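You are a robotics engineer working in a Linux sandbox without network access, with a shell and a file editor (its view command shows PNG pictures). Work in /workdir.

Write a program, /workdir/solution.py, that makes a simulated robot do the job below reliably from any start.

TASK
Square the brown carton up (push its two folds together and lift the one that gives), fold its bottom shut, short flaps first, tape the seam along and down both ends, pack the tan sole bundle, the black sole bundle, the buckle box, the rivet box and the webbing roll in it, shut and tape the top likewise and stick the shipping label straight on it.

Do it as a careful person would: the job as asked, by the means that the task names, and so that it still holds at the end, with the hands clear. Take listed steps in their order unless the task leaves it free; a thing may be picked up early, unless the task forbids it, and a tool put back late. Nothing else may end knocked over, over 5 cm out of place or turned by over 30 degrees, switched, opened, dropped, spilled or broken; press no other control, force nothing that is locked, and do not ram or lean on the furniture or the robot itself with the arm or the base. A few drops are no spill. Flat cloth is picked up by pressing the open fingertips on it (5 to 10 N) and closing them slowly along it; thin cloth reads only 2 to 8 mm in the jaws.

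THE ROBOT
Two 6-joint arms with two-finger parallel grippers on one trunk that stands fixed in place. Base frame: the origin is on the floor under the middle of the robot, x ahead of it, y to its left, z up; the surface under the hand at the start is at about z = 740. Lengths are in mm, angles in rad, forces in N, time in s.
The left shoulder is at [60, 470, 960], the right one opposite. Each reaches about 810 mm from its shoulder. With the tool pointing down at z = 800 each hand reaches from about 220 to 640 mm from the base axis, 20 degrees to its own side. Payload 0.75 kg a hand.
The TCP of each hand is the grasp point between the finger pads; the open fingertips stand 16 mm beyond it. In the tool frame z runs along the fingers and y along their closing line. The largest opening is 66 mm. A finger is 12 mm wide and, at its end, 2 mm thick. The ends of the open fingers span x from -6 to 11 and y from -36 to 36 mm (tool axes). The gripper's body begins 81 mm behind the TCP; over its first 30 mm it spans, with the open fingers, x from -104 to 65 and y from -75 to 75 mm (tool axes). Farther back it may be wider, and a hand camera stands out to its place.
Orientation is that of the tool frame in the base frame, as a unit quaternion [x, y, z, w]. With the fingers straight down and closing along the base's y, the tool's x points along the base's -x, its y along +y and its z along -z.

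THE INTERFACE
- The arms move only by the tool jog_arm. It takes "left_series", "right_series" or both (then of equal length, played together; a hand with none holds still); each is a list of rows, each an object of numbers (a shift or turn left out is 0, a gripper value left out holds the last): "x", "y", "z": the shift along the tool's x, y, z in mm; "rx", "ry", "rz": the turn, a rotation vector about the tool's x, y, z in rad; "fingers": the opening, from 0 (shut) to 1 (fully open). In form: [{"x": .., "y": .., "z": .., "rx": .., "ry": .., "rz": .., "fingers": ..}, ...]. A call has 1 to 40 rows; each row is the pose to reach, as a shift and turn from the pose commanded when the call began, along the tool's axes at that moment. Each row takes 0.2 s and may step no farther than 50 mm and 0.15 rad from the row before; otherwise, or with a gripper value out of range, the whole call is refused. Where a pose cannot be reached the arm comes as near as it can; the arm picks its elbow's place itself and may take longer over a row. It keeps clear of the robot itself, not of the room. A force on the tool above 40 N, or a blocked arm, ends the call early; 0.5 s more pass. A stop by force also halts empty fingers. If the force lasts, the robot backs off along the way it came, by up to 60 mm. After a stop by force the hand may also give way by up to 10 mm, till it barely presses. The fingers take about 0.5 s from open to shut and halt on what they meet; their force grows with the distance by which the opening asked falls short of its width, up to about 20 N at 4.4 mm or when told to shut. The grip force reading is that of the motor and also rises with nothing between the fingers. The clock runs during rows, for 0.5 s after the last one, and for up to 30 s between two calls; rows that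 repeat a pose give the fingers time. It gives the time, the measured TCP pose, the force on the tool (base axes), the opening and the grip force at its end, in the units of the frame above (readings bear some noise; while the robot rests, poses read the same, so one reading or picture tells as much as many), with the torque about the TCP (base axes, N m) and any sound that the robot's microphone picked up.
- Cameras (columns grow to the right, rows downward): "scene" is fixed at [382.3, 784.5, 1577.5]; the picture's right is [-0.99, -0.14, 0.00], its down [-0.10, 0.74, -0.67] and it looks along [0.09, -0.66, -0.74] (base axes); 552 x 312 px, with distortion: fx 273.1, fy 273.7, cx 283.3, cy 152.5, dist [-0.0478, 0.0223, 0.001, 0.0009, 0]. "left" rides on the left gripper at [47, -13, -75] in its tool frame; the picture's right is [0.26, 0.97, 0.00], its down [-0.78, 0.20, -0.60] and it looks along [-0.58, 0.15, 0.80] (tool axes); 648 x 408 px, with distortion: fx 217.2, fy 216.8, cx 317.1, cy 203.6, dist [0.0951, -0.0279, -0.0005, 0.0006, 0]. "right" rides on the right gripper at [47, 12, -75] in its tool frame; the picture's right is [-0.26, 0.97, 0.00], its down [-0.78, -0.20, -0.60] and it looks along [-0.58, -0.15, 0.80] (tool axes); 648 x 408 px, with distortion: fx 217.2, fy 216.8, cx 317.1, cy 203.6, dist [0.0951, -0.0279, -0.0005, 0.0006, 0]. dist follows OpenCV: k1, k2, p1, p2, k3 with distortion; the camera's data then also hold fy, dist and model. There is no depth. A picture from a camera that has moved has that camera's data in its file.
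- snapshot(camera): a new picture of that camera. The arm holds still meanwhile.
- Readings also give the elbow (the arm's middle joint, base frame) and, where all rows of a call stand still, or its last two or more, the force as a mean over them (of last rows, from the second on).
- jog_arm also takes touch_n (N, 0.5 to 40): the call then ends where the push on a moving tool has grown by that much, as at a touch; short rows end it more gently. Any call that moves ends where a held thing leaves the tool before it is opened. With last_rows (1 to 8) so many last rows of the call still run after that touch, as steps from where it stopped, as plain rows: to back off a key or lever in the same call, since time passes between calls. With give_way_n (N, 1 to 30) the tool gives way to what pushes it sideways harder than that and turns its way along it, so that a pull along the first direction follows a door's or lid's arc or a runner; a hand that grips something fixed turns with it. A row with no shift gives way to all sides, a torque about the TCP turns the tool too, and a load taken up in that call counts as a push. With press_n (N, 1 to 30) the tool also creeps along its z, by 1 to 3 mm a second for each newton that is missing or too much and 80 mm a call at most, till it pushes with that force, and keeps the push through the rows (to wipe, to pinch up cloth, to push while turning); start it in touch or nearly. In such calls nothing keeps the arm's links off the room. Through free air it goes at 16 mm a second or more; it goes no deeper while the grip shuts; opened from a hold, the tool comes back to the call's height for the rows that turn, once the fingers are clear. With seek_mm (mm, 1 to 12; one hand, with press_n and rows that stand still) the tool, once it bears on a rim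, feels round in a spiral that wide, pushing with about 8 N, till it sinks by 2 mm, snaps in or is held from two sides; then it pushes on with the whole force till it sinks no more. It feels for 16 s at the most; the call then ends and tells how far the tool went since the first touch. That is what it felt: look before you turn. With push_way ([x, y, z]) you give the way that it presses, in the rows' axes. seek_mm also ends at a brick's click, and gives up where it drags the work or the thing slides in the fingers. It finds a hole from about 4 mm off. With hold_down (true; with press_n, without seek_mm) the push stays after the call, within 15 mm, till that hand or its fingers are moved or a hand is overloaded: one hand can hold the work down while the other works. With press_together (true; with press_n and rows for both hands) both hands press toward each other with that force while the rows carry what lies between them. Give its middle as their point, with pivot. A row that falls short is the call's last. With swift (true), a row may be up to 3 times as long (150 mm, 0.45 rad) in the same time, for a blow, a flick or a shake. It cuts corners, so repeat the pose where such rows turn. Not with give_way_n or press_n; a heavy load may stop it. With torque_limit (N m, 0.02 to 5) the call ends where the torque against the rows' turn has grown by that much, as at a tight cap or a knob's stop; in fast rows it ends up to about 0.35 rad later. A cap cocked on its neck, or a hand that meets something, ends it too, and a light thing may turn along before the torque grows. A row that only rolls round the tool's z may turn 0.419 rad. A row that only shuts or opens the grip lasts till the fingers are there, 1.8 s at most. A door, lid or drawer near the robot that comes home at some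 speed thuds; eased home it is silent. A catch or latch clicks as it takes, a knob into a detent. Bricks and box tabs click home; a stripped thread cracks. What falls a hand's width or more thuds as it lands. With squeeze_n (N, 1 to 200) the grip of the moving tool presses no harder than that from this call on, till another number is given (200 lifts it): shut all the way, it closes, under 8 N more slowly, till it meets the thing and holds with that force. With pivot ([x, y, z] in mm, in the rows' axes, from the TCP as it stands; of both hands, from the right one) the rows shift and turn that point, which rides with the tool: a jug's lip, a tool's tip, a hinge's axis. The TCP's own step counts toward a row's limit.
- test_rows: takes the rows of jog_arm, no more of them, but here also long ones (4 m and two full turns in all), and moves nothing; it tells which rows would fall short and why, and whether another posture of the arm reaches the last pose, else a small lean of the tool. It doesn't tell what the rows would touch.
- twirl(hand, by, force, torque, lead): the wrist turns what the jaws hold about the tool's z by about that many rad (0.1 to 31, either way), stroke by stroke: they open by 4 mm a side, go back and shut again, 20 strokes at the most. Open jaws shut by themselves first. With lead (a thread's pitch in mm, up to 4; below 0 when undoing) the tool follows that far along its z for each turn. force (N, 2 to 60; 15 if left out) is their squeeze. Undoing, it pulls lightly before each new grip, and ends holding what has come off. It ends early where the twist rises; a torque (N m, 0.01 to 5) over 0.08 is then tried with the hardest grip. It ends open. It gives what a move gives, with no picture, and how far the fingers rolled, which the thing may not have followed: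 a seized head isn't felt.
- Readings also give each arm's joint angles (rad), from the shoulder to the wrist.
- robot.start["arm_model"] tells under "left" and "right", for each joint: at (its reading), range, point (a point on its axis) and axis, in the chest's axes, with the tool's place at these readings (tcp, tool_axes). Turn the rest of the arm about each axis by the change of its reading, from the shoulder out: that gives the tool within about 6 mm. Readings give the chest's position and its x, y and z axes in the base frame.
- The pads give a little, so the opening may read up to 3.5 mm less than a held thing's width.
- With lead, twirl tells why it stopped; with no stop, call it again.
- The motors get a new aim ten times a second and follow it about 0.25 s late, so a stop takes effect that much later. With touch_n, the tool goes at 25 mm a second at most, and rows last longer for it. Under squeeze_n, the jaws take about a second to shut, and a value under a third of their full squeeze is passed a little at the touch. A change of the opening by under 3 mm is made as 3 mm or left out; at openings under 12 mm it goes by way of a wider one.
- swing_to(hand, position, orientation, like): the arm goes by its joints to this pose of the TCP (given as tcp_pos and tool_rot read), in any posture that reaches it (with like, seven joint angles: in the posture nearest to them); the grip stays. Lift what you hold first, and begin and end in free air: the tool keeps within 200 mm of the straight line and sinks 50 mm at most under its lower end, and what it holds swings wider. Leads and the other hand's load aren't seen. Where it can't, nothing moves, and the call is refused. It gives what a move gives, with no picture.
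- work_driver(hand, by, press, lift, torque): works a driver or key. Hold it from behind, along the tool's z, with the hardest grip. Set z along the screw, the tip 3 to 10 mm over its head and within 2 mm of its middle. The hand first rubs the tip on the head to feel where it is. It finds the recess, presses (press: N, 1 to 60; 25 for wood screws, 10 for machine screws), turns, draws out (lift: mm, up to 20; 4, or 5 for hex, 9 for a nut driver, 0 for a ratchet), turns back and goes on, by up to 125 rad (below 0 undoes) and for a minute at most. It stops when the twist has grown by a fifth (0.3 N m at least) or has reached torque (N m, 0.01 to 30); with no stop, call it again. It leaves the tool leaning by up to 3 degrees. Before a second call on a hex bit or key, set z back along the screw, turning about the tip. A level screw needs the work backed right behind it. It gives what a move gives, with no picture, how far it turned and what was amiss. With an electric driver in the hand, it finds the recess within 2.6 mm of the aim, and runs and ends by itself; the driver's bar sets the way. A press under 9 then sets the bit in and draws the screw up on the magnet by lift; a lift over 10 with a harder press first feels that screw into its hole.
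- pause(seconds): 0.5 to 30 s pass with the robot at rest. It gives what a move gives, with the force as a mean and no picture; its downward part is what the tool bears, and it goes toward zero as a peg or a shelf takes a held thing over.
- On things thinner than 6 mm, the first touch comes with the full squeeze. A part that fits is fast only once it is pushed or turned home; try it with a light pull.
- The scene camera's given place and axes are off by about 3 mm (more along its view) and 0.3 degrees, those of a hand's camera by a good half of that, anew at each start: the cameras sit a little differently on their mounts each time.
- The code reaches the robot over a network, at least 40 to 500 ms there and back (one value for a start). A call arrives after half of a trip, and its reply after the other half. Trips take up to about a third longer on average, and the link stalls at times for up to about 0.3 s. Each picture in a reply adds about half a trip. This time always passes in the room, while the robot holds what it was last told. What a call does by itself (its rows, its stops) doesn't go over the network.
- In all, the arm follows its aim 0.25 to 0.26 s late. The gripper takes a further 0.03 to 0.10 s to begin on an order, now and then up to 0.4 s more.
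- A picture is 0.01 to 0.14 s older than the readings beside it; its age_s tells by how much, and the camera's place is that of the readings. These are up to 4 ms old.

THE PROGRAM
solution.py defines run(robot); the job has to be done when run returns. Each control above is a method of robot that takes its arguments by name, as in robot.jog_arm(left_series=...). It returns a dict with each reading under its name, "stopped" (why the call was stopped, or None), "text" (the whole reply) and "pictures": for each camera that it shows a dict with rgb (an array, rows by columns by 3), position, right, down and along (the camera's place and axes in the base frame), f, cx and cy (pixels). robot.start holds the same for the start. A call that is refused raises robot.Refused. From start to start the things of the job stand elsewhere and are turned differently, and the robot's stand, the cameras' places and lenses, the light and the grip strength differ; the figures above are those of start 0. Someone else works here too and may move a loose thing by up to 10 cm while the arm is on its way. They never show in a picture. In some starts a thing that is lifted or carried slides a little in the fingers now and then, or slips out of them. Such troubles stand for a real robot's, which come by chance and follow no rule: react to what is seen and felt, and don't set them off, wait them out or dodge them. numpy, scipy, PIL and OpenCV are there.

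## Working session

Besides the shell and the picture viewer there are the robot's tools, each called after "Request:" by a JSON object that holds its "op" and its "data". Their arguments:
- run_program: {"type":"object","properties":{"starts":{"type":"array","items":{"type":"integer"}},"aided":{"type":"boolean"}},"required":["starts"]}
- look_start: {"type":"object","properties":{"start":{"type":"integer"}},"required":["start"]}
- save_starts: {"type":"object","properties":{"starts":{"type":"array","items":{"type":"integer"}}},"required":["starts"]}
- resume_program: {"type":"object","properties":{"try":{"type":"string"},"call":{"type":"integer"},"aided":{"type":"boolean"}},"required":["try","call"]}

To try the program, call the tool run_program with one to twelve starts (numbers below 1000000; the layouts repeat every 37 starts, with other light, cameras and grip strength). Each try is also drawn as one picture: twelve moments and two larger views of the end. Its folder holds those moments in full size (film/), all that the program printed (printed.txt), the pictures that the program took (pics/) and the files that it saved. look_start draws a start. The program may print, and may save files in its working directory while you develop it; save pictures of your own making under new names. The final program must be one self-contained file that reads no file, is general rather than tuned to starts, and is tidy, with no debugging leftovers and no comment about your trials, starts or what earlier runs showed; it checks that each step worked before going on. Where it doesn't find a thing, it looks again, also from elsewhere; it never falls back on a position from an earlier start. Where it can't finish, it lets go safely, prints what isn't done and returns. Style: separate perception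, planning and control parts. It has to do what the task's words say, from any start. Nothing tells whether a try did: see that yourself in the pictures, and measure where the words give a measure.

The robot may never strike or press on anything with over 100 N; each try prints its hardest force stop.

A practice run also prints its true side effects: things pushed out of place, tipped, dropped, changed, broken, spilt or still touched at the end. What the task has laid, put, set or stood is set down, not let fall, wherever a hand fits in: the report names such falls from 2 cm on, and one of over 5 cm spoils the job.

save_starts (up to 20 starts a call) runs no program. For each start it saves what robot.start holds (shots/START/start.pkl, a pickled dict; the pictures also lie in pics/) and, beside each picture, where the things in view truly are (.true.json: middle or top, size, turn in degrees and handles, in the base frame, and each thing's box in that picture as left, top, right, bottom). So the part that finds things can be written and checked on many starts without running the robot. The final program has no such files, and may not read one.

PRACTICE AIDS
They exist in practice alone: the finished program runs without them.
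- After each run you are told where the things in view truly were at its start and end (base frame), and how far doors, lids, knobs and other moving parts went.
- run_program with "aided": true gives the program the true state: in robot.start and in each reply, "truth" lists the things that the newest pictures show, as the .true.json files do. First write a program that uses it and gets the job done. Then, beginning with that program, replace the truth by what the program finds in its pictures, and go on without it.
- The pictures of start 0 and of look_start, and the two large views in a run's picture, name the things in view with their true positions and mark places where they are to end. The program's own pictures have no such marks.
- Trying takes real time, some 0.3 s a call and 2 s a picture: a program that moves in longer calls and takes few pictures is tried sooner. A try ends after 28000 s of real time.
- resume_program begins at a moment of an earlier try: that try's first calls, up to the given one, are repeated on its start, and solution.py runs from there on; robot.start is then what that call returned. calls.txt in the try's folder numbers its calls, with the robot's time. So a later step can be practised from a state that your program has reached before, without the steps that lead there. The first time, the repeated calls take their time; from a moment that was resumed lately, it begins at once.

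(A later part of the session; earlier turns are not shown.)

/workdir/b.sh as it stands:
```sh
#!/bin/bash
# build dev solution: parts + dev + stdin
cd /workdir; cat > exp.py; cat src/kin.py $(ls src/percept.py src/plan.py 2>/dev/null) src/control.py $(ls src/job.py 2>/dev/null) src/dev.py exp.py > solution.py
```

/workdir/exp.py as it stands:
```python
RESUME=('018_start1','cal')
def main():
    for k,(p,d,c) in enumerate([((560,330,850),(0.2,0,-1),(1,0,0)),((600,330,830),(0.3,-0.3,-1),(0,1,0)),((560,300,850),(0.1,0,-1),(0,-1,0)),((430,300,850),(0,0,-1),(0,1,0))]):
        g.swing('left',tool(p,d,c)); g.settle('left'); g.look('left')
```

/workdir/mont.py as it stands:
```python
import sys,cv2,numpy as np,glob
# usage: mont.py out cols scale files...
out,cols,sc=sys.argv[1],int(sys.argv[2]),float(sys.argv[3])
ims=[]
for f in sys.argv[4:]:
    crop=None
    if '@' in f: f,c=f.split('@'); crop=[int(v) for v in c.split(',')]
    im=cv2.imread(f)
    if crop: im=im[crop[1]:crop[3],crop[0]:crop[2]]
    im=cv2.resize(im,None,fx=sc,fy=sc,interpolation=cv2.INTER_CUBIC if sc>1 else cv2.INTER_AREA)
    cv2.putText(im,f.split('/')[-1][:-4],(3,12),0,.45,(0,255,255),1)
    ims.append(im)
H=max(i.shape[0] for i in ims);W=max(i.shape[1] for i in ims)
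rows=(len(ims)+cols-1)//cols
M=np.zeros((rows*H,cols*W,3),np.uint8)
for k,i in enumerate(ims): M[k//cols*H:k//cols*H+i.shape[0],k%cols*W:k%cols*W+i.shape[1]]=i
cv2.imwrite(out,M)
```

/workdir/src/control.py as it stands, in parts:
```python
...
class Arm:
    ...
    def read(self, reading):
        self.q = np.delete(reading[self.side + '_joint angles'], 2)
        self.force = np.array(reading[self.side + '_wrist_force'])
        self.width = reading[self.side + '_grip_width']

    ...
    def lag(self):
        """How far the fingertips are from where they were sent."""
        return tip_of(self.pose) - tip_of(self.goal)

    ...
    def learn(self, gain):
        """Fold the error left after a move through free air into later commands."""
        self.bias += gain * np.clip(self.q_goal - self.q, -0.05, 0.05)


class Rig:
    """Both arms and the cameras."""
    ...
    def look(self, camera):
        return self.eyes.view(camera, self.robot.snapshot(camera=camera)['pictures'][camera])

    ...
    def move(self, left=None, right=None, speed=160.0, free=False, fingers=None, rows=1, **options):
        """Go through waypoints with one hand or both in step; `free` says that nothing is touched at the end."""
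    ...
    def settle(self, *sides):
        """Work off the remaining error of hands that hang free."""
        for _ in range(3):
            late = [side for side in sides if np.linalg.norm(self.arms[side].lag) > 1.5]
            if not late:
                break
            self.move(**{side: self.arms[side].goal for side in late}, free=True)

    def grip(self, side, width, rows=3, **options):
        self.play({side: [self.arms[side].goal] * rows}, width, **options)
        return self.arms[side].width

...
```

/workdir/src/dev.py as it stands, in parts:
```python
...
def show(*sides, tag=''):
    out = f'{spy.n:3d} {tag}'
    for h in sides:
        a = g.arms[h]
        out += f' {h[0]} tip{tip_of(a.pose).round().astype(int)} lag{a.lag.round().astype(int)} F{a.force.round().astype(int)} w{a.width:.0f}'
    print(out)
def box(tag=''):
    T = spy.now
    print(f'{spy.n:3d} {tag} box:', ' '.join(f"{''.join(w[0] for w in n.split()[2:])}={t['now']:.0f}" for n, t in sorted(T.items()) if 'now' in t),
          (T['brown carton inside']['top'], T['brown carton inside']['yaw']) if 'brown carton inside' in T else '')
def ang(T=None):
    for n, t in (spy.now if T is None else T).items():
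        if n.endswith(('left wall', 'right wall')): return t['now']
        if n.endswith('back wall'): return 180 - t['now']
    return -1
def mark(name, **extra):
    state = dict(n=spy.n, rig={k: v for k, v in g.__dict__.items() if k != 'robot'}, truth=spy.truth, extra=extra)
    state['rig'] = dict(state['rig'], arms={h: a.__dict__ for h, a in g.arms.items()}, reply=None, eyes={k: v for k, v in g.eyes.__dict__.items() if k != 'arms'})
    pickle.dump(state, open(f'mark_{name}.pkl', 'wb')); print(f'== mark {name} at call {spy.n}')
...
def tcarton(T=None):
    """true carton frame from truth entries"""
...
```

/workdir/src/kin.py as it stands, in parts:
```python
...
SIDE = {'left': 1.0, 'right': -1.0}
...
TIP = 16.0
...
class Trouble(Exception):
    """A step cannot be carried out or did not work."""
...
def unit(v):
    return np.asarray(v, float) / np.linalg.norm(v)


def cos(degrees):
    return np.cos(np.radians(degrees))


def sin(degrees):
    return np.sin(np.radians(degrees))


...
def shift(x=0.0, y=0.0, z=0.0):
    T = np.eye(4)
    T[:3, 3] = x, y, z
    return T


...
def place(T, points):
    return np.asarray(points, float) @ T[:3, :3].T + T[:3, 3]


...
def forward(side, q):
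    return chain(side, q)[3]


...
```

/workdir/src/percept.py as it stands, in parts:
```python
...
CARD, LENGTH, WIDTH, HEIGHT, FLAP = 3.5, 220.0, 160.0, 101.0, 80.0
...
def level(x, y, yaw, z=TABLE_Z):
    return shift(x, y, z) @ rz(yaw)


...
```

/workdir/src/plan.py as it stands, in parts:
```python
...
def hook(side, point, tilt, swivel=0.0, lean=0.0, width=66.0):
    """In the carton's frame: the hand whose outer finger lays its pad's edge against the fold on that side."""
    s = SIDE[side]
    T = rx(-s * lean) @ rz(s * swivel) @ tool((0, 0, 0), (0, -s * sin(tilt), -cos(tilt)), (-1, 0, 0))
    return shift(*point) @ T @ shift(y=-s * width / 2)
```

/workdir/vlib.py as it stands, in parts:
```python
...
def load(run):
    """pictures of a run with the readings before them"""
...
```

Request:
{"op": "resume_program", "data": {"try": "runs/018_start1", "call": 25, "aided": true}}

```text
start 1: the program ran to its end; ended at 60 s after 11 calls; force stops 0; side effects: none; picture: runs/029_start1/film.png
truly, at the start (base frame, mm): tan sole bundle middle [405.0, -250.0, 768.0], turned -87.0 degrees; brown carton inside top [395.0, 100.0, 823.0], turned -90.0 degrees; black sole bundle middle [405.0, -340.0, 768.0], turned -87.0 degrees; buckle box middle [560.0, -242.0, 767.0], turned -94.0 degrees; rivet box middle [560.0, -320.0, 765.0], turned -94.0 degrees; webbing roll middle [545.0, -403.0, 761.0], turned -90.0 degrees; shipping label middle [525.0, 460.0, 824.0], turned -90.0 degrees; brown carton right bottom flap middle [353.0, -90.0, 745.0], turned to -0.0 degrees (shut 90.0, open 0.0); brown carton back bottom flap middle [349.0, -60.0, 751.0], turned to 0.0 degrees (shut 90.0, open 0.0); brown carton back wall middle [440.0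, -60.0, 751.0], turned to 178.0 degrees (shut 90.0, open 0.0); sample board middle [470.0, -325.0, 744.0], turned -90.0 degrees; brown carton left bottom flap middle [353.0, 130.0, 748.0], turned to 0.0 degrees (shut 90.0, open 0.0); brown carton front bottom flap middle [349.0, 100.0, 742.0], turned to 0.0 degrees (shut 90.0, open 0.0); brown carton back top flap middle [531.0, -60.0, 751.0], turned to 0.0 degrees (shut 90.0, open 0.0); brown carton left wall middle [440.0, 130.0, 748.0], turned to 2.0 degrees (shut 90.0, open 0.0); brown carton left top flap middle [527.0, 130.0, 748.0], turned to 0.0 degrees (shut 90.0, open 0.0)
truly, at the end (base frame, mm): brown carton middle [440.0, 100.0, 742.0], turned -90.0 degrees; tan sole bundle middle [405.0, -250.0, 768.0], turned -87.0 degrees; brown carton inside top [395.0, 100.0, 823.0], turned -90.0 degrees; black sole bundle middle [405.0, -340.0, 768.0], turned -87.0 degrees; buckle box middle [560.0, -242.0, 767.0], turned -94.0 degrees; rivet box middle [560.0, -320.0, 765.0], turned -94.0 degrees; webbing roll middle [545.0, -403.0, 761.0], turned -90.0 degrees; shipping label middle [525.0, 460.0, 824.0], turned -90.0 degrees; red tape gun middle [453.0, 311.0, 778.0], turned 0.0 degrees; tape and label board middle [460.0, 385.0, 744.0], turned -90.0 degrees; brown carton left wall middle [440.0, 130.0, 748.0], turned to 2.0 degrees (shut 90.0, open 0.0); label feeder middle [551.0, 460.0, 786.0], turned -90.0 degrees; brown carton left bottom flap middle [353.0, 130.0, 748.0], turned to 0.0 degrees (shut 90.0, open 0.0); brown carton left top flap middle [527.0, 130.0, 748.0], turned to 0.0 degrees (shut 90.0, open 0.0); sample board middle [470.0, -325.0, 744.0], turned -90.0 degrees; brown carton front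 bottom flap middle [349.0, 100.0, 742.0], turned to 0.0 degrees (shut 90.0, open 0.0)
truly, parts that move: brown carton right bottom flap turns from 90 (shut) to 0 (open) degrees: -0 at the start, -0 to -0 on the way, -0 at the end; brown carton back bottom flap turns from 90 (shut) to 0 (open) degrees: 0 at the start, 0 to 0 on the way, 0 at the end; brown carton back wall turns from 90 (shut) to 0 (open) degrees: 178 at the start, 178 to 178 on the way, 178 at the end; brown carton left bottom flap turns from 90 (shut) to 0 (open) degrees: 0 at the start, 0 to 0 on the way, 0 at the end; brown carton front bottom flap turns from 90 (shut) to 0 (open) degrees: 0 at the start, 0 to 0 on the way, 0 at the end; brown carton back top flap turns from 90 (shut) to 0 (open) degrees: 0 at the start, 0 to 0 on the way, 0 at the end; brown carton left wall turns from 90 (shut) to 0 (open) degrees: 2 at the start, 2 to 2 on the way, 2 at the end; brown carton left top flap turns from 90 (shut) to 0 (open) degrees: 0 at the start, 0 to 0 on the way, 0 at the end
```

```bash
cd /workdir; ls runs/029_start1/; python3 mont.py v/a.png 2 1.2 runs/029_start1/p0*_left.png
```

```text
calls.txt
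film
film.png
log.pkl
p000_scene.png
p027_left.png
p031_left.png
p033_left.png
p036_left.png
pics
printed.txt
solution.py
```

View /workdir/v/a.png

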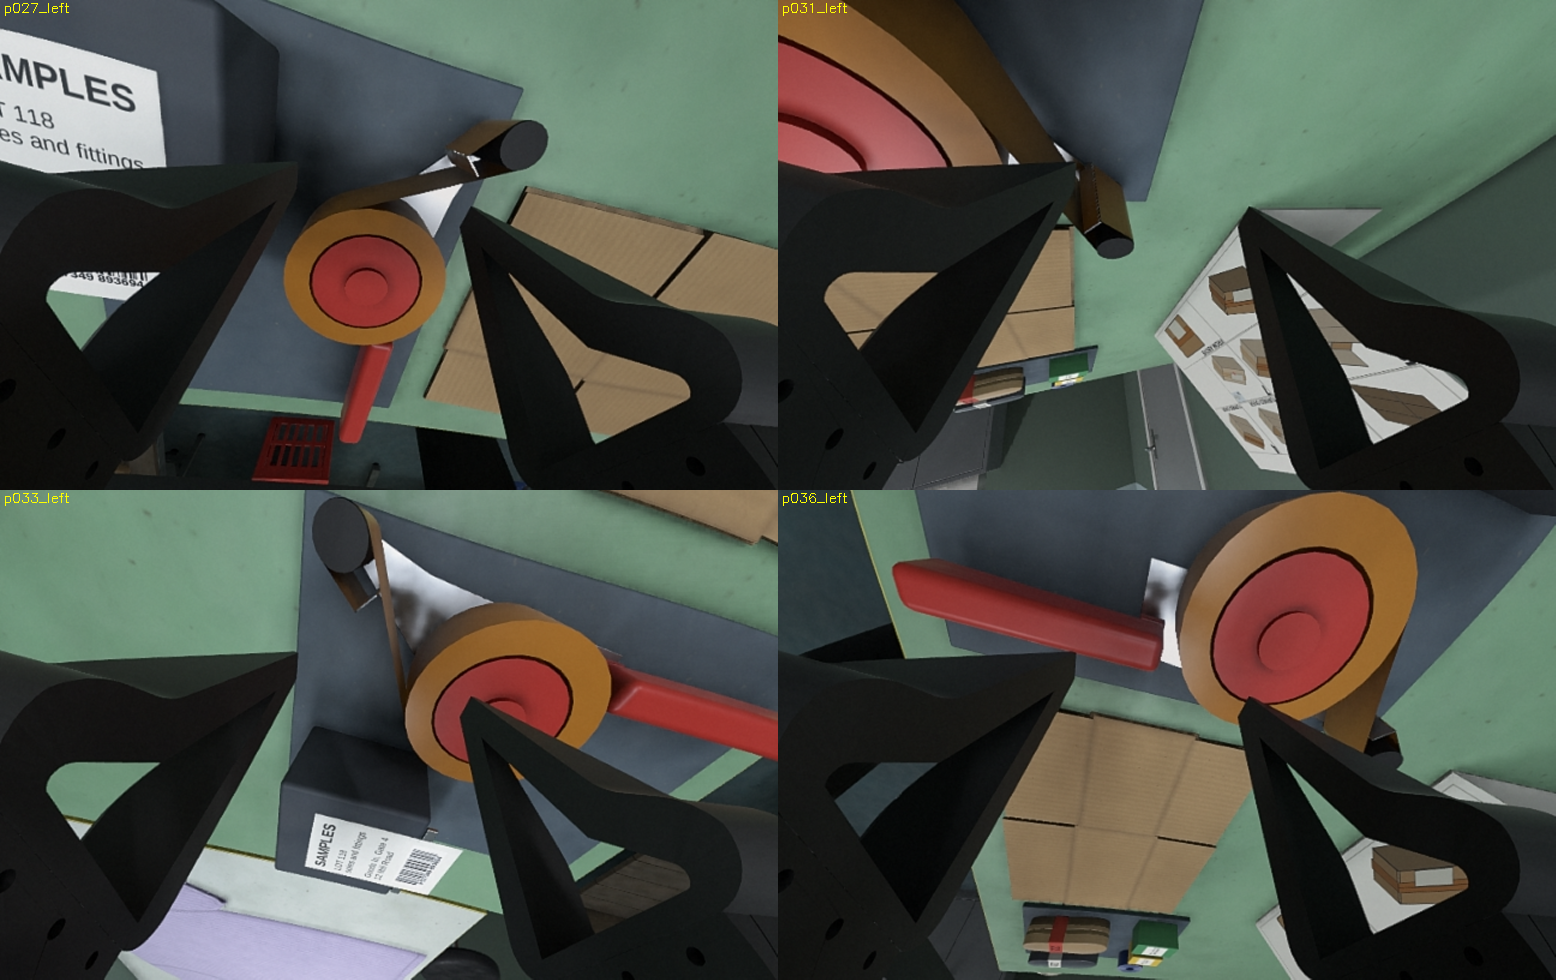

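```bash
cd /workdir; cat >> src/plan.py <<'E'


def opening_stage(C, shear, heights, slide, back_off=0.0):
    """Both hooks for a tube opened to `shear`, slid to the right by `slide` times its shrinking, and the diagonal."""
    y = -slide * WIDTH * (1 - cos(shear))
    swivel, lean = np.interp(shear, (10, 16), (0, -90)), np.interp(shear, (12, 40, 90), (0, 5, 50))
    left = hook('left', (-10, y + LENGTH / 2 + CARD * sin(shear) - 6 * sin(swivel) * cos(lean) + back_off,
                         heights[0] + 4 * sin(lean)), 15, swivel, lean)
    right = hook('right', (-10, y - LENGTH / 2 - WIDTH * cos(shear) - back_off,
                           heights[1] + WIDTH * (sin(shear) - sin(2)) - np.interp(shear, (20, 70), (0, 10))),
                 np.interp(shear, (20, 70), (15, 25)))
    return C @ left, C @ right, C[:3, :3] @ unit((0, LENGTH + WIDTH * cos(shear), -WIDTH * sin(shear)))
E
cat >> src/job.py <<'E'


def open_tube(rig, C, slide):
    """Push the two folds together and lift the right one until the tube is open.  Returns where it lies then."""
    left, right = rig.arms['left'], rig.arms['right']

    def span():
        return np.linalg.norm(place(left.pose, (0, -33, TIP)) - place(right.pose, (0, 33, TIP)))

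    def follow(shears, forces, speed):
        tracks, pushes = {'left': [], 'right': []}, {'left': [], 'right': []}
        for shear, force in zip(shears, forces):
            tracks['left'][len(tracks['left']):], tracks['right'][len(tracks['right']):], way = [], [], None
            L, R, way = opening_stage(C, shear, heights, slide)
            if rig.move(L, R, speed=speed, rows=2, push={'left': -force * way * (1, 1, 0), 'right': force * way}):
                raise Trouble('the carton blocks the hands')

    for heights in ((2, 9), (1.5, 10.5), (1, 7.5), (3, 9)):
        ready = opening_stage(C, 2, heights, slide, back_off=8)[:2]
        rig.move(*[[shift(z=h) @ T for h in (90, 16)] for T in ready], fingers=66, free=True)
        rig.settle('left', 'right')
        rig.move(*ready, speed=20, free=True)
        rig.settle('left', 'right')
        follow((2,), (8,), 10)
        flat = span()
        follow((4, 6, 10, 13, 16, 23, 30), (12, 16, 18, 18, 17, 16, 15), 40)
        print('span', flat, span(), ang())
        if span() < flat - 4:
            break
        follow((16, 10, 2), (12, 10, 4), 40)
        rig.move(*[[T, shift(z=30) @ T] for T in ready], speed=40, push={'left': (0, 0, 0), 'right': (0, 0, 0)})
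    else:
        raise Trouble('neither fold gives')
    follow((45, 60, 72, 82), (15, 14, 12, 10), 60)
    print('max', ang())
    return heights
E
./b.sh <<'E'
RESUME=('018_start1','cal')
def main():
    C=level(*S['flat'])@shift(y=80)
    slide=0.95
    h=open_tube(g,C,slide); show('left','right'); g.look('scene'); mark('held',C=C)
    C2=C@shift(y=-slide*160*(1-cos(82)))
    g.move(right=[opening_stage(C2,a,h,0)[1] for a in (75,65,55)],speed=60,push={'left':(0,0,0),'right':(0,0,0)})
    print(ang())
    g.move([shift(y=30,z=20)@L.goal,shift(y=60,z=150)@L.goal],[shift(y=-12,z=10)@R.goal,shift(y=-12,z=90)@R.goal],push={'left':(0,0,0),'right':(0,0,0)},free=True)
    g.look('scene'); box(); print(tcarton()[:3,3],C2[:3,3]); mark('open',C=C2)
E
python3 mock.py 1 2>&1| grep -i -E -A3 "trouble|row|error"
```

```text
TROUBLE neither fold gives [962] h=open_tube(g,C,slide); show('left','right'); g.look('scene'); mark('held',C=C)
```

Request:
{"op": "resume_program", "data": {"try": "runs/018_start1", "call": 25, "aided": true}}

```text
start 1: the program ran to its end; ended at 166 s after 75 calls; force stops 0; side effects: none; picture: runs/030_start1/film.png
truly, at the start (base frame, mm): tan sole bundle middle [405.0, -250.0, 768.0], turned -87.0 degrees; brown carton inside top [395.0, 100.0, 823.0], turned -90.0 degrees; black sole bundle middle [405.0, -340.0, 768.0], turned -87.0 degrees; buckle box middle [560.0, -242.0, 767.0], turned -94.0 degrees; rivet box middle [560.0, -320.0, 765.0], turned -94.0 degrees; webbing roll middle [545.0, -403.0, 761.0], turned -90.0 degrees; shipping label middle [525.0, 460.0, 824.0], turned -90.0 degrees; brown carton right bottom flap middle [353.0, -90.0, 745.0], turned to -0.0 degrees (shut 90.0, open 0.0);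 brown carton back bottom flap middle [349.0, -60.0, 751.0], turned to 0.0 degrees (shut 90.0, open 0.0); brown carton back wall middle [440.0, -60.0, 751.0], turned to 178.0 degrees (shut 90.0, open 0.0); sample board middle [470.0, -325.0, 744.0], turned -90.0 degrees; brown carton left bottom flap middle [353.0, 130.0, 748.0], turned to 0.0 degrees (shut 90.0, open 0.0); brown carton front bottom flap middle [349.0, 100.0, 742.0], turned to 0.0 degrees (shut 90.0, open 0.0); brown carton back top flap middle [531.0, -60.0, 751.0], turned to 0.0 degrees (shut 90.0, open 0.0); brown carton left wall middle [440.0, 130.0, 748.0], turned to 2.0 degrees (shut 90.0, open 0.0); brown carton left top flap middle [527.0, 130.0, 748.0], turned to 0.0 degrees (shut 90.0, open 0.0)
truly, at the end (base frame, mm): brown carton middle [451.0, 101.0, 742.0], turned -91.0 degrees; tan sole bundle middle [405.0, -250.0, 768.0], turned -87.0 degrees; brown carton inside top [407.0, 102.0, 823.0], turned -91.0 degrees; black sole bundle middle [405.0, -340.0, 768.0], turned -87.0 degrees; buckle box middle [560.0, -242.0, 767.0], turned -94.0 degrees; rivet box middle [560.0, -320.0, 765.0], turned -94.0 degrees; shipping label middle [525.0, 460.0, 824.0], turned -90.0 degrees; brown carton left wall middle [452.0, 131.0, 750.0], turned to 3.0 degrees (shut 90.0, open 0.0); brown carton left bottom flap middle [365.0, 133.0, 750.0], turned to 0.0 degrees (shut 90.0, open 0.0); brown carton back wall middle [448.0, -59.0, 754.0], turned to 177.0 degrees (shut 90.0, open 0.0); brown carton back bottom flap middle [357.0, -57.0, 754.0], turned to 0.0 degrees (shut 90.0, open 0.0); brown carton front bottom flap middle [360.0, 103.0, 742.0], turned to 0.3 degrees (shut 90.0, open 0.0);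 brown carton left top flap middle [539.0, 129.0, 750.0], turned to 0.0 degrees (shut 90.0, open 0.0); red tape gun middle [453.0, 311.0, 778.0], turned 0.0 degrees; brown carton back top flap middle [540.0, -61.0, 754.0], turned to 0.0 degrees (shut 90.0, open 0.0); brown carton front top flap middle [543.0, 99.0, 742.0], turned to 0.0 degrees (shut 90.0, open 0.0)
truly, parts that move: brown carton right bottom flap turns from 90 (shut) to 0 (open) degrees: -0 at the start, -0 to -0 on the way, -0 at the end; brown carton back bottom flap turns from 90 (shut) to 0 (open) degrees: 0 at the start, 0 to 0 on the way, 0 at the end; brown carton back wall turns from 90 (shut) to 0 (open) degrees: 178 at the start, 148.1 to 178 on the way, 177 at the end; brown carton left bottom flap turns from 90 (shut) to 0 (open) degrees: 0 at the start, 0 to 0 on the way, 0 at the end; brown carton front bottom flap turns from 90 (shut) to 0 (open) degrees: 0 at the start, 0 to 0.3 on the way, 0.3 at the end; brown carton back top flap turns from 90 (shut) to 0 (open) degrees: 0 at the start, 0 to 0 on the way, 0 at the end; brown carton left wall turns from 90 (shut) to 0 (open) degrees: 2 at the start, 2 to 31.9 on the way, 3 at the end; brown carton left top flap turns from 90 (shut) to 0 (open) degrees: 0 at the start, 0 to 0 on the way, 0 at the end
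span 222.32606622331124 263.8391064044042 2.0
span 251.8022603059476 314.9755744816903 29.4
span 251.38591048982371 313.8425331453514 31.9
span 251.2034213239742 312.6240465480137 31.4
TROUBLE neither fold gives [962] h=open_tube(g,C,slide); show('left','right'); g.look('scene'); mark('held',C=C)
```

```bash
cd /workdir; cat > lg.py <<'E'
"""lg.py run from to : print outer-finger tips, lags, forces per call"""
import sys,pickle,numpy as np
ns={}
exec(''.join(open(f'/workdir/src/{n}.py').read() for n in('kin','percept','plan')),ns); globals().update(ns)
np.set_printoptions(precision=1,suppress=True,linewidth=200)
L=pickle.load(open(f'/workdir/runs/{sys.argv[1]}/log.pkl','rb'))
for e in L:
    if not int(sys.argv[2])<=e['n']<=int(sys.argv[3]) or not e['arms']: continue
    r=e['reply']; out=f"{e['n']:3d} {e['name'][:5]} t{r.get('t',0):.0f}"
    for h,s in(('left',1),('right',-1)):
        a=e['arms'][h]; T=forward(h,np.delete(r[h+'_joint angles'],2)+a['offset']); k=s*33 if len(sys.argv)>4 else 0
        p=place(T,(0,k,16)); out+=f" | {p} lag{p-place(a['goal'],(0,k,16))} F{np.round(r[h+'_wrist_force']).astype(int)}"
    print(out,[t['now'] for t in r.get('truth',[]) if t['name'].endswith('wall')][:1])
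E
python3 lg.py 030_start1 26 52 o
```

```text
 26 jog_a t47 | [429.5 218.5 758.1] lag[-1.3 -0.6  0.1] F[ 0 -1  2] | [ 431.1 -177.3  765.8] lag[ 0.7 -0.4  0.8] F[1 1 2] [2.0]
 27 jog_a t49 | [430.3 218.5 742.9] lag[-0.4 -0.7  0.9] F[1 0 1] | [ 429.6 -175.6  749.4] lag[-0.7  1.3  0.4] F[2 0 1] [2.0]
 28 jog_a t50 | [429.2 219.1 741.5] lag[-1.5  0.  -0.5] F[0 0 1] | [ 428.8 -176.7  747.2] lag[-1.5  0.2 -1.8] F[-1 -1  2] [2.0]
 29 jog_a t51 | [429.3 219.1 740.7] lag[-1.4 -0.  -1.3] F[-1  1  2] | [ 429.1 -177.7  746.7] lag[-1.2 -0.8 -2.3] F[0 0 0] [2.0]
 30 jog_a t52 | [429.5 219.5 740.6] lag[-1.2  0.4 -1.4] F[0 0 0] | [ 428.5 -178.2  746.6] lag[-1.8 -1.3 -2.4] F[-2 -1  0] [2.0]
 31 jog_a t53 | [428.5 197.6 747.3] lag[ -2.2 -13.5   5.3] F[-4  3  2] | [ 425.7 -151.3  757.2] lag[-4.7 17.6  8.2] F[-3 -3  2] [2.0]
 32 jog_a t54 | [423.7 187.8 748.6] lag[ -7.  -23.2   6.6] F[-4  3  1] | [ 420.9 -143.2  761.5] lag[-9.4 25.6  6.9] F[ 1  0 -3] [2.0]
 33 jog_a t55 | [420.6 178.5 749. ] lag[-10.1 -32.1   7. ] F[-2  2  1] | [ 417.3 -135.5  768.9] lag[-13.1  33.3   8.7] F[-1 -2 -2] [2.0]
 34 jog_a t56 | [418.  175.4 749.1] lag[-12.7 -34.    7.1] F[-3  2  0] | [ 415.6 -130.4  779.8] lag[-14.7  38.4   8.6] F[ 1  0 -3] [2.0]
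 35 jog_a t59 | [419.9 176.5 750. ] lag[-10.8 -35.7   8. ] F[-3  4  1] | [ 415.5 -129.7  787.4] lag[-14.9  39.    8. ] F[ 1  0 -3] [2.0]
 36 jog_a t62 | [420.4 176.2 749.9] lag[-10.3 -36.    7.9] F[-3  2  1] | [ 414.2 -131.4  794.9] lag[-16.1  37.2   7.4] F[ 1  1 -2] [2.0]
 37 jog_a t63 | [420.5 172.6 750.3] lag[-10.2 -33.8   8.2] F[-4  3  1] | [ 415.8 -135.5  810.6] lag[-14.6  32.8   5.3] F[ 0  0 -2] [2.0]
 38 jog_a t64 | [422.1 166.8 749.4] lag[ -8.6 -31.7   7.1] F[-5  3  2] | [ 415.6 -137.6  826.1] lag[-14.7  30.3   4.7] F[4 4 0] [2.0]
 39 jog_a t66 | [423.3 184.8 748.3] lag[ -7.4 -27.4   6.3] F[ 4 -4 -1] | [ 419.7 -142.6  795.6] lag[-10.6  26.    8.1] F[-2 -1  1] [2.0]
 40 jog_a t71 | [428.6 193.  747.7] lag[ -2.1 -16.4   5.7] F[ 4 -1  0] | [ 420.8 -143.9  779.2] lag[-9.5 24.9  8. ] F[1 0 2] [2.0]
 41 jog_a t72 | [431.2 198.8 747.7] lag[  0.5 -12.3   5.7] F[ 2 -4  0] | [ 427.1 -155.6  754.7] lag[-3.2 13.3  5.7] F[0 0 1] [2.0]
 42 jog_a t74 | [431.5 221.  771. ] lag[ 0.8  1.9 -1. ] F[-1  1 -3] | [ 433.1 -176.5  780.3] lag[2.8 0.4 1.3] F[ 0  0 -3] [2.0]
 43 jog_a t76 | [433.1 219.5 760.5] lag[2.4 0.3 3. ] F[ 0 -1  1] | [ 433.4 -176.5  771.2] lag[3.  0.4 4.7] F[1 2 2] [2.0]
 44 jog_a t76 | [431.  221.2 756.1] lag[ 0.2  2.1 -1.4] F[-1  0  1] | [ 430.7 -179.4  765.9] lag[ 0.4 -2.5 -0.6] F[-2 -1  1] [2.0]
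 45 jog_a t77 | [430.9 221.1 756.1] lag[ 0.2  2.  -1.4] F[0 0 2] | [ 430. -179.  765.] lag[-0.3 -2.1 -1.5] F[-2 -2  2] [2.0]
 46 jog_a t78 | [430.5 221.3 755.2] lag[-0.2  2.2 -2.3] F[ 0 -1  2] | [ 431.3 -177.7  765.1] lag[ 1.  -0.8 -1.4] F[-2  0  1] [2.0]
 47 jog_a t80 | [433.6 219.9 744.8] lag[2.9 0.8 3.3] F[0 0 2] | [ 434.3 -176.3  754. ] lag[4.  0.6 3.5] F[1 1 2] [2.0]
 48 jog_a t81 | [432.8 219.  742.9] lag[ 2.1 -0.1  1.4] F[0 0 2] | [ 432.4 -175.4  752.2] lag[2.  1.5 1.7] F[1 0 1] [2.0]
 49 jog_a t82 | [431.1 219.6 741.6] lag[0.4 0.4 0.1] F[ 1 -1  2] | [ 429.5 -177.   750.2] lag[-0.8 -0.1 -0.3] F[ 0 -1  1] [2.0]
 50 jog_a t83 | [428.3 210.3 741.3] lag[-2.3 -0.9 -0.2] F[-5 13  5] | [ 426.4 -169.1  750.5] lag[-3.9 -0.2 -0. ] F[ -5 -13   3] [2.0]
 51 jog_a t84 | [428.3 210.1 741.3] lag[-2.4 -0.9 -0.2] F[-4 15  3] | [ 426.  -169.5  751.1] lag[-4.3 -0.7 -5. ] F[  1 -12  -3] [2.3]
 52 jog_a t85 | [428.6 209.8 740.4] lag[-2.1 -0.8 -1.1] F[-3 20  2] | [ 425.1 -169.5  754.8] lag[-5.2 -0.6 -6.9] F[  0 -16  -4] [3.5]
```

```bash
cd /workdir
python3 - <<'E'
s=open('src/job.py').read()
s=s[:s.index('def open_tube')]+'''def open_tube(rig, C, slide):
    """Push the two folds together and lift the right one until the tube is open."""
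    left, right = rig.arms['left'], rig.arms['right']

    def span():
        return np.linalg.norm(place(left.pose, (0, 33, TIP)) - place(right.pose, (0, -33, TIP)))

    def follow(shears, forces, speed, rows=2):
        for shear, force in zip(shears, forces):
            L, R, way = opening_stage(C, shear, heights, slide)
            if rig.move(L, R, speed=speed, rows=rows, push={'left': -force * way * (1, 1, 0), 'right': force * way}):
                raise Trouble('the carton blocks the hands')

    for heights in ((2, 9), (1.5, 10.5), (1, 7.5), (3, 9)):
        ready = opening_stage(C, 2, heights, slide, back_off=8)[:2]
        rig.move(*[[shift(z=h) @ T for h in (90, 16)] for T in ready], fingers=66, free=True)
        rig.settle('left', 'right')
        rig.move(*ready, speed=20, free=True)
        rig.settle('left', 'right')
        rig.move(*opening_stage(C, 2, heights, slide, back_off=-2)[:2], speed=12)
        follow((2,), (8,), 10, rows=5)
        flat = span()
        if abs(flat - LENGTH - WIDTH) < 8:
            follow((4, 6, 10, 13, 16, 23, 30), (12, 16, 18, 18, 17, 16, 15), 40)
            print('span', flat, span(), ang())
            if flat - 25 < span() < flat - 3:
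                break
            follow((16, 10, 2), (12, 10, 4), 40)
        rig.move(*[[T, shift(z=30) @ T] for T in ready], speed=40, push={'left': (0, 0, 0), 'right': (0, 0, 0)})
    else:
        raise Trouble('neither fold gives')
    follow((45, 60, 72, 82), (15, 14, 12, 10), 60)
    print('max', ang())
    return heights
'''
open('src/job.py','w').write(s)
E
cp exp.py /tmp/e.py; ./b.sh </tmp/e.py
```

```text
(no output)
```

Request:
{"op": "resume_program", "data": {"try": "runs/018_start1", "call": 25, "aided": true}}

```text
start 1: the program ran to its end; ended at 96 s after 38 calls; force stops 0; side effects: none; picture: runs/031_start1/film.png
truly, at the start (base frame, mm): tan sole bundle middle [405.0, -250.0, 768.0], turned -87.0 degrees; brown carton inside top [395.0, 100.0, 823.0], turned -90.0 degrees; black sole bundle middle [405.0, -340.0, 768.0], turned -87.0 degrees; buckle box middle [560.0, -242.0, 767.0], turned -94.0 degrees; rivet box middle [560.0, -320.0, 765.0], turned -94.0 degrees; webbing roll middle [545.0, -403.0, 761.0], turned -90.0 degrees; shipping label middle [525.0, 460.0, 824.0], turned -90.0 degrees; brown carton right bottom flap middle [353.0, -90.0, 745.0], turned to -0.0 degrees (shut 90.0, open 0.0); brown carton back bottom flap middle [349.0, -60.0, 751.0], turned to 0.0 degrees (shut 90.0, open 0.0); brown carton back wall middle [440.0, -60.0, 751.0], turned to 178.0 degrees (shut 90.0, open 0.0); sample board middle [470.0, -325.0, 744.0], turned -90.0 degrees; brown carton left bottom flap middle [353.0, 130.0, 748.0], turned to 0.0 degrees (shut 90.0, open 0.0); brown carton front bottom flap middle [349.0, 100.0, 742.0], turned to 0.0 degrees (shut 90.0, open 0.0); brown carton back top flap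 middle [531.0, -60.0, 751.0], turned to 0.0 degrees (shut 90.0, open 0.0); brown carton left wall middle [440.0, 130.0, 748.0], turned to 2.0 degrees (shut 90.0, open 0.0); brown carton left top flap middle [527.0, 130.0, 748.0], turned to 0.0 degrees (shut 90.0, open 0.0)
truly, at the end (base frame, mm): brown carton middle [440.0, 89.0, 742.0], turned -90.0 degrees; tan sole bundle middle [405.0, -250.0, 768.0], turned -87.0 degrees; brown carton inside top [395.0, 89.0, 823.0], turned -90.0 degrees; black sole bundle middle [405.0, -340.0, 768.0], turned -87.0 degrees; buckle box middle [560.0, -242.0, 767.0], turned -94.0 degrees; rivet box middle [560.0, -320.0, 765.0], turned -94.0 degrees; shipping label middle [525.0, 460.0, 824.0], turned -90.0 degrees; brown carton left wall middle [440.0, 119.0, 748.0], turned to 2.0 degrees (shut 90.0, open 0.0); brown carton back wall middle [440.0, -71.0, 751.0], turned to 178.0 degrees (shut 90.0, open 0.0); brown carton left bottom flap middle [352.0, 119.0, 748.0], turned to 0.0 degrees (shut 90.0, open 0.0); brown carton back bottom flap middle [349.0, -71.0, 751.0], turned to 0.0 degrees (shut 90.0, open 0.0); brown carton left top flap middle [527.0, 119.0, 748.0], turned to 0.0 degrees (shut 90.0, open 0.0); red tape gun middle [453.0, 311.0, 778.0], turned 0.0 degrees; brown carton back top flap middle [532.0, -71.0, 751.0], turned to 0.0 degrees (shut 90.0, open 0.0); brown carton front bottom flap middle [349.0, 89.0, 742.0], turned to -0.0 degrees (shut 90.0, open 0.0); brown carton front top flap middle [531.0, 89.0, 742.0], turned to -0.0 degrees (shut 90.0, open 0.0)
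truly, parts that move: brown carton right bottom flap turns from 90 (shut) to 0 (open) degrees: -0 at the start, -0 to -0 on the way, 0 at the end; brown carton back bottom flap turns from 90 (shut) to 0 (open) degrees: 0 at the start, 0 to 0 on the way, 0 at the end; brown carton back wall turns from 90 (shut) to 0 (open) degrees: 178 at the start, 178 to 178 on the way, 178 at the end; brown carton left bottom flap turns from 90 (shut) to 0 (open) degrees: 0 at the start, 0 to 0 on the way, 0 at the end; brown carton front bottom flap turns from 90 (shut) to 0 (open) degrees: 0 at the start, 0 to 0 on the way, -0 at the end; brown carton back top flap turns from 90 (shut) to 0 (open) degrees: 0 at the start, 0 to 0 on the way, 0 at the end; brown carton left wall turns from 90 (shut) to 0 (open) degrees: 2 at the start, 2 to 2 on the way, 2 at the end; brown carton left top flap turns from 90 (shut) to 0 (open) degrees: 0 at the start, 0 to 0 on the way, 0 at the end
TROUBLE neither fold gives [962] h=open_tube(g,C,slide); show('left','right'); g.look('scene'); mark('held',C=C)
```

```bash
cd /workdir; python3 lg.py 031_start1 28 62 o | cut -c1-150
```

```text
 28 jog_a t50 | [429.2 219.1 741.5] lag[-1.5  0.  -0.5] F[0 0 1] | [ 428.8 -176.7  747.2] lag[-1.5  0.2 -1.8] F[-1 -1  2] [2.0]
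 29 jog_a t51 | [429.3 219.1 740.7] lag[-1.4 -0.  -1.3] F[-1  1  2] | [ 429.1 -177.7  746.7] lag[-1.2 -0.8 -2.3] F[0 0 0] [2.0]
 30 jog_a t52 | [429.5 219.5 740.6] lag[-1.2  0.4 -1.4] F[0 0 0] | [ 428.5 -178.2  746.6] lag[-1.8 -1.3 -2.4] F[-2 -1  0] [2.0]
 31 jog_a t53 | [433.  210.2 743.3] lag[2.3 1.1 1.3] F[-4  3  2] | [ 433.3 -166.9  753. ] lag[ 3. -0.  4.] F[-4 -4  2] [2.0]
 32 jog_a t55 | [429.1 201.4 743.2] lag[-1.6 -9.7  1.2] F[ 4 -2 -3] | [ 428.6 -156.6  753.5] lag[-1.7 12.3  4.5] F[ 4  3 -2] [2.0]
 33 jog_a t57 | [432.8 220.3 772.4] lag[2.1 1.2 0.4] F[ 0  0 -3] | [ 433.3 -176.3  780.5] lag[3.  0.6 1.5] F[-1 -1 -2] [2.0]
 34 jog_a t58 | [432.7 220.3 759.6] lag[2.  1.2 2.1] F[ 0 -1  1] | [ 434.6 -176.   771. ] lag[4.2 0.9 4.5] F[1 0 1] [2.0]
 35 jog_a t59 | [433.  220.2 758.3] lag[2.3 1.1 0.8] F[ 1 -1  2] | [ 433.3 -177.1  767.9] lag[ 2.9 -0.2  1.4] F[2 0 1] [2.0]
 36 jog_a t60 | [432.5 221.  757.2] lag[ 1.8  1.8 -0.3] F[2 0 2] | [ 430.7 -179.   765.2] lag[ 0.4 -2.1 -1.3] F[1 0 1] [2.0]
 37 jog_a t61 | [430.7 220.3 756.7] lag[ 0.   1.2 -0.8] F[0 0 2] | [ 430.9 -179.3  765.2] lag[ 0.6 -2.4 -1.3] F[1 0 1] [2.0]
 38 jog_a t63 | [430.6 220.6 741.4] lag[-0.1  1.4 -0.1] F[-1  1  2] | [ 430.7 -177.4  751.6] lag[ 0.4 -0.5  1.1] F[ 0 -1  1] [2.0]
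 39 jog_a t65 | [429.3 205.7 742.8] lag[-1.4 -3.4  1.3] F[-3  3  2] | [ 428.6 -164.   751.7] lag[-1.7  2.9  1.2] F[-3 -4  2] [2.0]
 40 jog_a t66 | [425.7 197.8 743.2] lag[ -5.  -13.3   1.7] F[ 3 -1 -2] | [ 423.2 -153.8  752.1] lag[-7.1 15.1  1.6] F[ 5  3 -2] [2.0]
 41 jog_a t68 | [428.1 215.9 769.6] lag[-2.6 -3.2 -1.9] F[-1  0 -2] | [ 427.8 -172.5  778.7] lag[-2.5  4.4 -1.8] F[ 1  0 -3] [2.0]
 42 jog_a t70 | [428.6 215.  756.9] lag[-2.1 -4.1 -0.1] F[ 0 -1  1] | [ 428.3 -173.7  764.9] lag[-2.   3.2  1.4] F[0 0 1] [2.0]
 43 jog_a t71 | [427.3 218.9 755.4] lag[-3.5 -0.2 -1.6] F[-4  2  1] | [ 429.3 -174.8  763.5] lag[-1.   2.1  0. ] F[0 1 3] [2.0]
 44 jog_a t72 | [427.6 219.9 754.9] lag[-3.1  0.8 -2.1] F[-4  2  2] | [ 429.8 -176.5  763. ] lag[-0.5  0.4 -0.5] F[0 1 2] [2.0]
 45 jog_a t73 | [429.  221.3 754.9] lag[-1.7  2.2 -2.1] F[-3  2  0] | [ 429.8 -176.5  763. ] lag[-0.5  0.4 -0.5] F[0 1 1] [2.0]
 46 jog_a t74 | [433.9 218.3 744. ] lag[ 3.1 -0.8  3. ] F[-1  1  1] | [ 429.7 -177.8  747.8] lag[-0.6 -0.9  0.3] F[1 0 2] [2.0]
 47 jog_a t75 | [434.2 218.6 742.7] lag[ 3.4 -0.5  1.7] F[-2  1  2] | [ 430.2 -177.6  747.8] lag[-0.2 -0.7  0.3] F[-1  0  3] [2.0]
 48 jog_a t76 | [432.8 218.7 741.8] lag[ 2.1 -0.4  0.8] F[0 0 1] | [ 429.9 -177.6  747.3] lag[-0.4 -0.7 -0.2] F[1 0 4] [2.0]
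 49 jog_a t77 | [430.8 219.5 740.3] lag[ 0.1  0.4 -0.7] F[0 0 2] | [ 429.9 -177.6  747.3] lag[-0.4 -0.7 -0.2] F[-1  0  5] [2.0]
 50 jog_a t79 | [430.  207.7 741.9] lag[-0.7 -1.4  0.9] F[-3  3  1] | [ 431.6 -167.7  747.6] lag[ 1.3 -0.8  0.1] F[-3 -3  2] [2.0]
 51 jog_a t80 | [426.6 198.4 742.3] lag[ -4.1 -12.7   1.3] F[ 4 -2 -2] | [ 425.  -156.3  748.4] lag[-5.3 12.6  0.9] F[ 5  4 -4] [2.0]
 52 jog_a t82 | [429.9 217.7 770. ] lag[-0.8 -1.4 -1. ] F[ 0  0 -4] | [ 431.4 -176.3  776. ] lag[ 1.1  0.6 -1.5] F[ 1  2 -2] [2.0]
 53 jog_a t84 | [429.3 217.4 761.1] lag[-1.4 -1.8  2.1] F[ 0 -1  1] | [ 430.1 -175.9  766.2] lag[-0.2  1.   1.2] F[1 1 1] [2.0]
 54 jog_a t85 | [426.2 220.2 755.7] lag[-4.5  1.1 -3.3] F[-3  2  1] | [ 428.2 -177.9  762.5] lag[-2.1 -1.  -2.5] F[-2 -1  1] [2.0]
 55 jog_a t86 | [428.3 219.9 756.2] lag[-2.4  0.8 -2.8] F[-2  1  0] | [ 428.9 -179.3  762.4] lag[-1.4 -2.4 -2.6] F[-2 -2  1] [2.0]
 56 jog_a t86 | [428.8 220.6 756.2] lag[-1.9  1.5 -2.8] F[-2  1  0] | [ 429.3 -179.1  762. ] lag[-1.1 -2.2 -3. ] F[-4 -2  0] [2.0]
 57 jog_a t88 | [432.1 218.9 746.1] lag[ 1.4 -0.3  3.1] F[-3  1  1] | [ 432.5 -176.9  752.6] lag[ 2.2 -0.   3.6] F[-2 -1  1] [2.0]
 58 jog_a t89 | [432.8 217.9 745.3] lag[ 2.1 -1.2  2.3] F[-2  1  2] | [ 432.4 -175.9  750.4] lag[2.1 1.  1.4] F[ 0 -1  2] [2.0]
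 59 jog_a t90 | [432.5 217.9 743.6] lag[ 1.8 -1.3  0.6] F[-1  1  1] | [ 431.4 -177.1  749.3] lag[ 1.  -0.2  0.3] F[-2 -2  1] [2.0]
 60 jog_a t91 | [432.7 219.1 743.5] lag[ 2.  -0.   0.5] F[-1  0  1] | [ 430.6 -177.5  748.4] lag[ 0.3 -0.6 -0.6] F[-2 -2  1] [2.0]
 61 jog_a t92 | [432.3 208.2 744.7] lag[ 1.6 -1.   1.7] F[-3  3  1] | [ 431.1 -165.2  750.8] lag[0.8 1.7 1.8] F[-4 -4  1] [2.0]
 62 jog_a t94 | [428.2 199.7 744.6] lag[ -2.5 -11.5   1.6] F[ 3 -1 -3] | [ 425.5 -155.2  751.2] lag[-4.9 13.7  2.2] F[ 4  2 -1] [2.0]
```

```bash
cd /workdir; python3 - <<'E'
import pickle
for run,rng in (('031_start1',range(28,53)),('030_start1',(30,31,32,49,50))):
  L=pickle.load(open(f'runs/{run}/log.pkl','rb'))
  for e in L:
    if e['n'] in rng:
        r=e['reply']; print(e['n'],r['left_grip_width'],r['right_grip_width'],[(t['name'][13:],t['centre']) for t in r['truth'] if t['name'].endswith('wall') or t['name']=='brown carton'], r['stopped'])
E
python3 mont.py v/a.png 2 1.2 runs/031_start1/film/03* runs/031_start1/film/04* runs/031_start1/film/05* runs/031_start1/film/08*
```

```text
28 66.1 66.1 [('', [440.0, 100.0, 742.0]), ('left wall', [440.0, 130.0, 748.0]), ('right wall', [440.0, -90.0, 745.0]), ('back wall', [440.0, -60.0, 751.0])] None
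29 66.1 66.1 [('', [440.0, 100.0, 742.0]), ('left wall', [440.0, 130.0, 748.0]), ('right wall', [440.0, -90.0, 745.0]), ('back wall', [440.0, -60.0, 751.0])] None
30 66.1 66.1 [('', [440.0, 100.0, 742.0]), ('left wall', [440.0, 130.0, 748.0]), ('right wall', [440.0, -90.0, 745.0]), ('back wall', [440.0, -60.0, 751.0])] None
31 66.1 66.1 [('', [440.0, 100.0, 742.0]), ('left wall', [440.0, 130.0, 749.0]), ('right wall', [440.0, -90.0, 744.0]), ('back wall', [440.0, -60.0, 751.0])] None
32 66.1 66.1 [('', [438.0, 92.0, 742.0]), ('right wall', [442.0, -98.0, 745.0]), ('left wall', [437.0, 122.0, 748.0]), ('back wall', [441.0, -68.0, 751.0])] None
33 66.1 66.1 [('', [438.0, 92.0, 742.0]), ('right wall', [442.0, -98.0, 745.0]), ('left wall', [437.0, 122.0, 748.0]), ('back wall', [441.0, -68.0, 751.0])] None
34 66.1 66.1 [('', [438.0, 92.0, 742.0]), ('right wall', [442.0, -98.0, 745.0]), ('left wall', [437.0, 122.0, 748.0]), ('back wall', [441.0, -68.0, 751.0])] None
35 66.1 66.1 [('', [438.0, 92.0, 742.0]), ('right wall', [442.0, -98.0, 745.0]), ('left wall', [437.0, 122.0, 748.0]), ('back wall', [441.0, -68.0, 751.0])] None
36 66.1 66.1 [('', [438.0, 92.0, 742.0]), ('right wall', [442.0, -98.0, 745.0]), ('left wall', [437.0, 122.0, 748.0]), ('back wall', [441.0, -68.0, 751.0])] None
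37 66.1 66.1 [('', [438.0, 92.0, 742.0]), ('right wall', [442.0, -98.0, 745.0]), ('left wall', [437.0, 122.0, 748.0]), ('back wall', [441.0, -68.0, 751.0])] None
38 66.1 66.1 [('', [438.0, 92.0, 742.0]), ('right wall', [442.0, -99.0, 744.0]), ('left wall', [437.0, 122.0, 749.0]), ('back wall', [441.0, -68.0, 751.0])] None
39 66.1 66.1 [('', [439.0, 93.0, 743.0]), ('right wall', [441.0, -98.0, 744.0]), ('left wall', [438.0, 123.0, 750.0]), ('back wall', [441.0, -67.0, 751.0])] None
40 66.1 66.1 [('', [438.0, 88.0, 743.0]), ('right wall', [442.0, -102.0, 744.0]), ('left wall', [437.0, 118.0, 750.0]), ('back wall', [441.0, -72.0, 751.0])] None
41 66.1 66.1 [('', [438.0, 87.0, 742.0]), ('right wall', [442.0, -103.0, 745.0]), ('left wall', [438.0, 117.0, 748.0]), ('back wall', [441.0, -73.0, 751.0])] None
42 66.1 66.1 [('', [438.0, 87.0, 742.0]), ('right wall', [442.0, -103.0, 745.0]), ('left wall', [438.0, 117.0, 748.0]), ('back wall', [441.0, -73.0, 751.0])] None
43 66.1 66.1 [('', [438.0, 87.0, 742.0]), ('right wall', [442.0, -103.0, 745.0]), ('left wall', [438.0, 117.0, 748.0]), ('back wall', [441.0, -73.0, 751.0])] None
44 66.1 66.1 [('', [438.0, 87.0, 742.0]), ('right wall', [442.0, -103.0, 745.0]), ('left wall', [438.0, 117.0, 748.0]), ('back wall', [441.0, -73.0, 751.0])] None
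45 66.1 66.1 [('', [438.0, 87.0, 742.0]), ('right wall', [442.0, -103.0, 745.0]), ('left wall', [438.0, 117.0, 748.0]), ('back wall', [441.0, -73.0, 751.0])] None
46 66.1 66.1 [('', [438.0, 87.0, 745.0]), ('right wall', [442.0, -103.0, 742.0]), ('left wall', [438.0, 117.0, 753.0]), ('back wall', [441.0, -73.0, 750.0])] None
47 66.1 65.8 [('', [438.0, 87.0, 746.0]), ('right wall', [442.0, -103.0, 742.0]), ('left wall', [438.0, 117.0, 753.0]), ('back wall', [441.0, -73.0, 749.0])] None
48 66.1 65.8 [('', [438.0, 87.0, 746.0]), ('right wall', [442.0, -103.0, 742.0]), ('left wall', [438.0, 117.0, 753.0]), ('back wall', [441.0, -73.0, 749.0])] None
49 66.1 65.8 [('', [438.0, 87.0, 746.0]), ('right wall', [442.0, -103.0, 742.0]), ('left wall', [438.0, 117.0, 753.0]), ('back wall', [441.0, -73.0, 749.0])] None
50 66.1 66.1 [('', [438.0, 88.0, 746.0]), ('right wall', [442.0, -102.0, 742.0]), ('left wall', [437.0, 118.0, 753.0]), ('back wall', [442.0, -72.0, 749.0])] None
51 66.1 66.1 [('', [439.0, 89.0, 746.0]), ('right wall', [441.0, -101.0, 742.0]), ('left wall', [439.0, 119.0, 753.0]), ('back wall', [441.0, -71.0, 750.0])] None
52 66.1 66.1 [('', [439.0, 89.0, 742.0]), ('right wall', [441.0, -102.0, 745.0]), ('left wall', [439.0, 119.0, 748.0]), ('back wall', [441.0, -71.0, 751.0])] None
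30 66.1 66.1 [('', [440.0, 100.0, 742.0]), ('left wall', [440.0, 130.0, 748.0]), ('right wall', [440.0, -90.0, 745.0]), ('back wall', [440.0, -60.0, 751.0])] None
31 66.1 66.1 [('', [439.0, 90.0, 742.0]), ('right wall', [441.0, -100.0, 745.0]), ('left wall', [439.0, 120.0, 748.0]), ('back wall', [441.0, -70.0, 751.0])] None
32 66.1 66.1 [('', [439.0, 90.0, 742.0]), ('left wall', [439.0, 120.0, 748.0]), ('right wall', [441.0, -100.0, 745.0]), ('back wall', [441.0, -70.0, 751.0])] None
49 66.1 66.1 [('', [437.0, 102.0, 742.0]), ('left wall', [437.0, 132.0, 748.0]), ('right wall', [441.0, -88.0, 745.0]), ('back wall', [440.0, -58.0, 751.0])] None
50 66.1 66.1 [('', [439.0, 100.0, 742.0]), ('left wall', [438.0, 131.0, 748.0]), ('right wall', [442.0, -90.0, 745.0]), ('back wall', [442.0, -59.0, 751.0])] None
```

```bash
cd /workdir
python3 - <<'E'
s=open('src/control.py').read()
s=s.replace('''    def grip(self''','''    def rehearse(self, starts, ends, tolerance=1.0, speed=25.0):
        """Repeat a short approach through free air, correcting it each time, until it ends at the right height."""
        for _ in range(5):
            self.move(**{side: [starts[side], ends[side]] for side in ends}, speed=speed)
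            if all(abs(self.arms[side].lag[2]) < tolerance for side in ends):
                break
            for side in ends:
                self.arms[side].learn(0.9)

    def grip(self''')
open('src/control.py','w').write(s)
s=open('src/job.py').read()
a=s.index("    for heights in ((2, 9)"); b=s.index("        follow((2,), (8,)")
s=s[:a]+'''    for heights in ((2, 8.5), (1.5, 10), (1, 7), (3, 8.5)):
        ready, near = (opening_stage(C, 2, heights, slide, back_off)[:2] for back_off in (13, 5))
        rig.move(*[[shift(z=h) @ T for h in (90, 16)] for T in ready], fingers=66, free=True)
        rig.rehearse({side: shift(z=3) @ T for side, T in zip(SIDE, ready)}, dict(zip(SIDE, near)))
        rig.move(*opening_stage(C, 2, heights, slide)[:2], speed=12)
'''+s[b:]
s=s.replace("for T in ready], speed=40,","for T in near], speed=40,")
open('src/job.py','w').write(s)
s=open('src/plan.py').read()
s=s.replace("slide, back_off=0.0):","slide, back_off=-1.5):")
open('src/plan.py','w').write(s)
E
./b.sh </tmp/e.py
```

```text
(no output)
```

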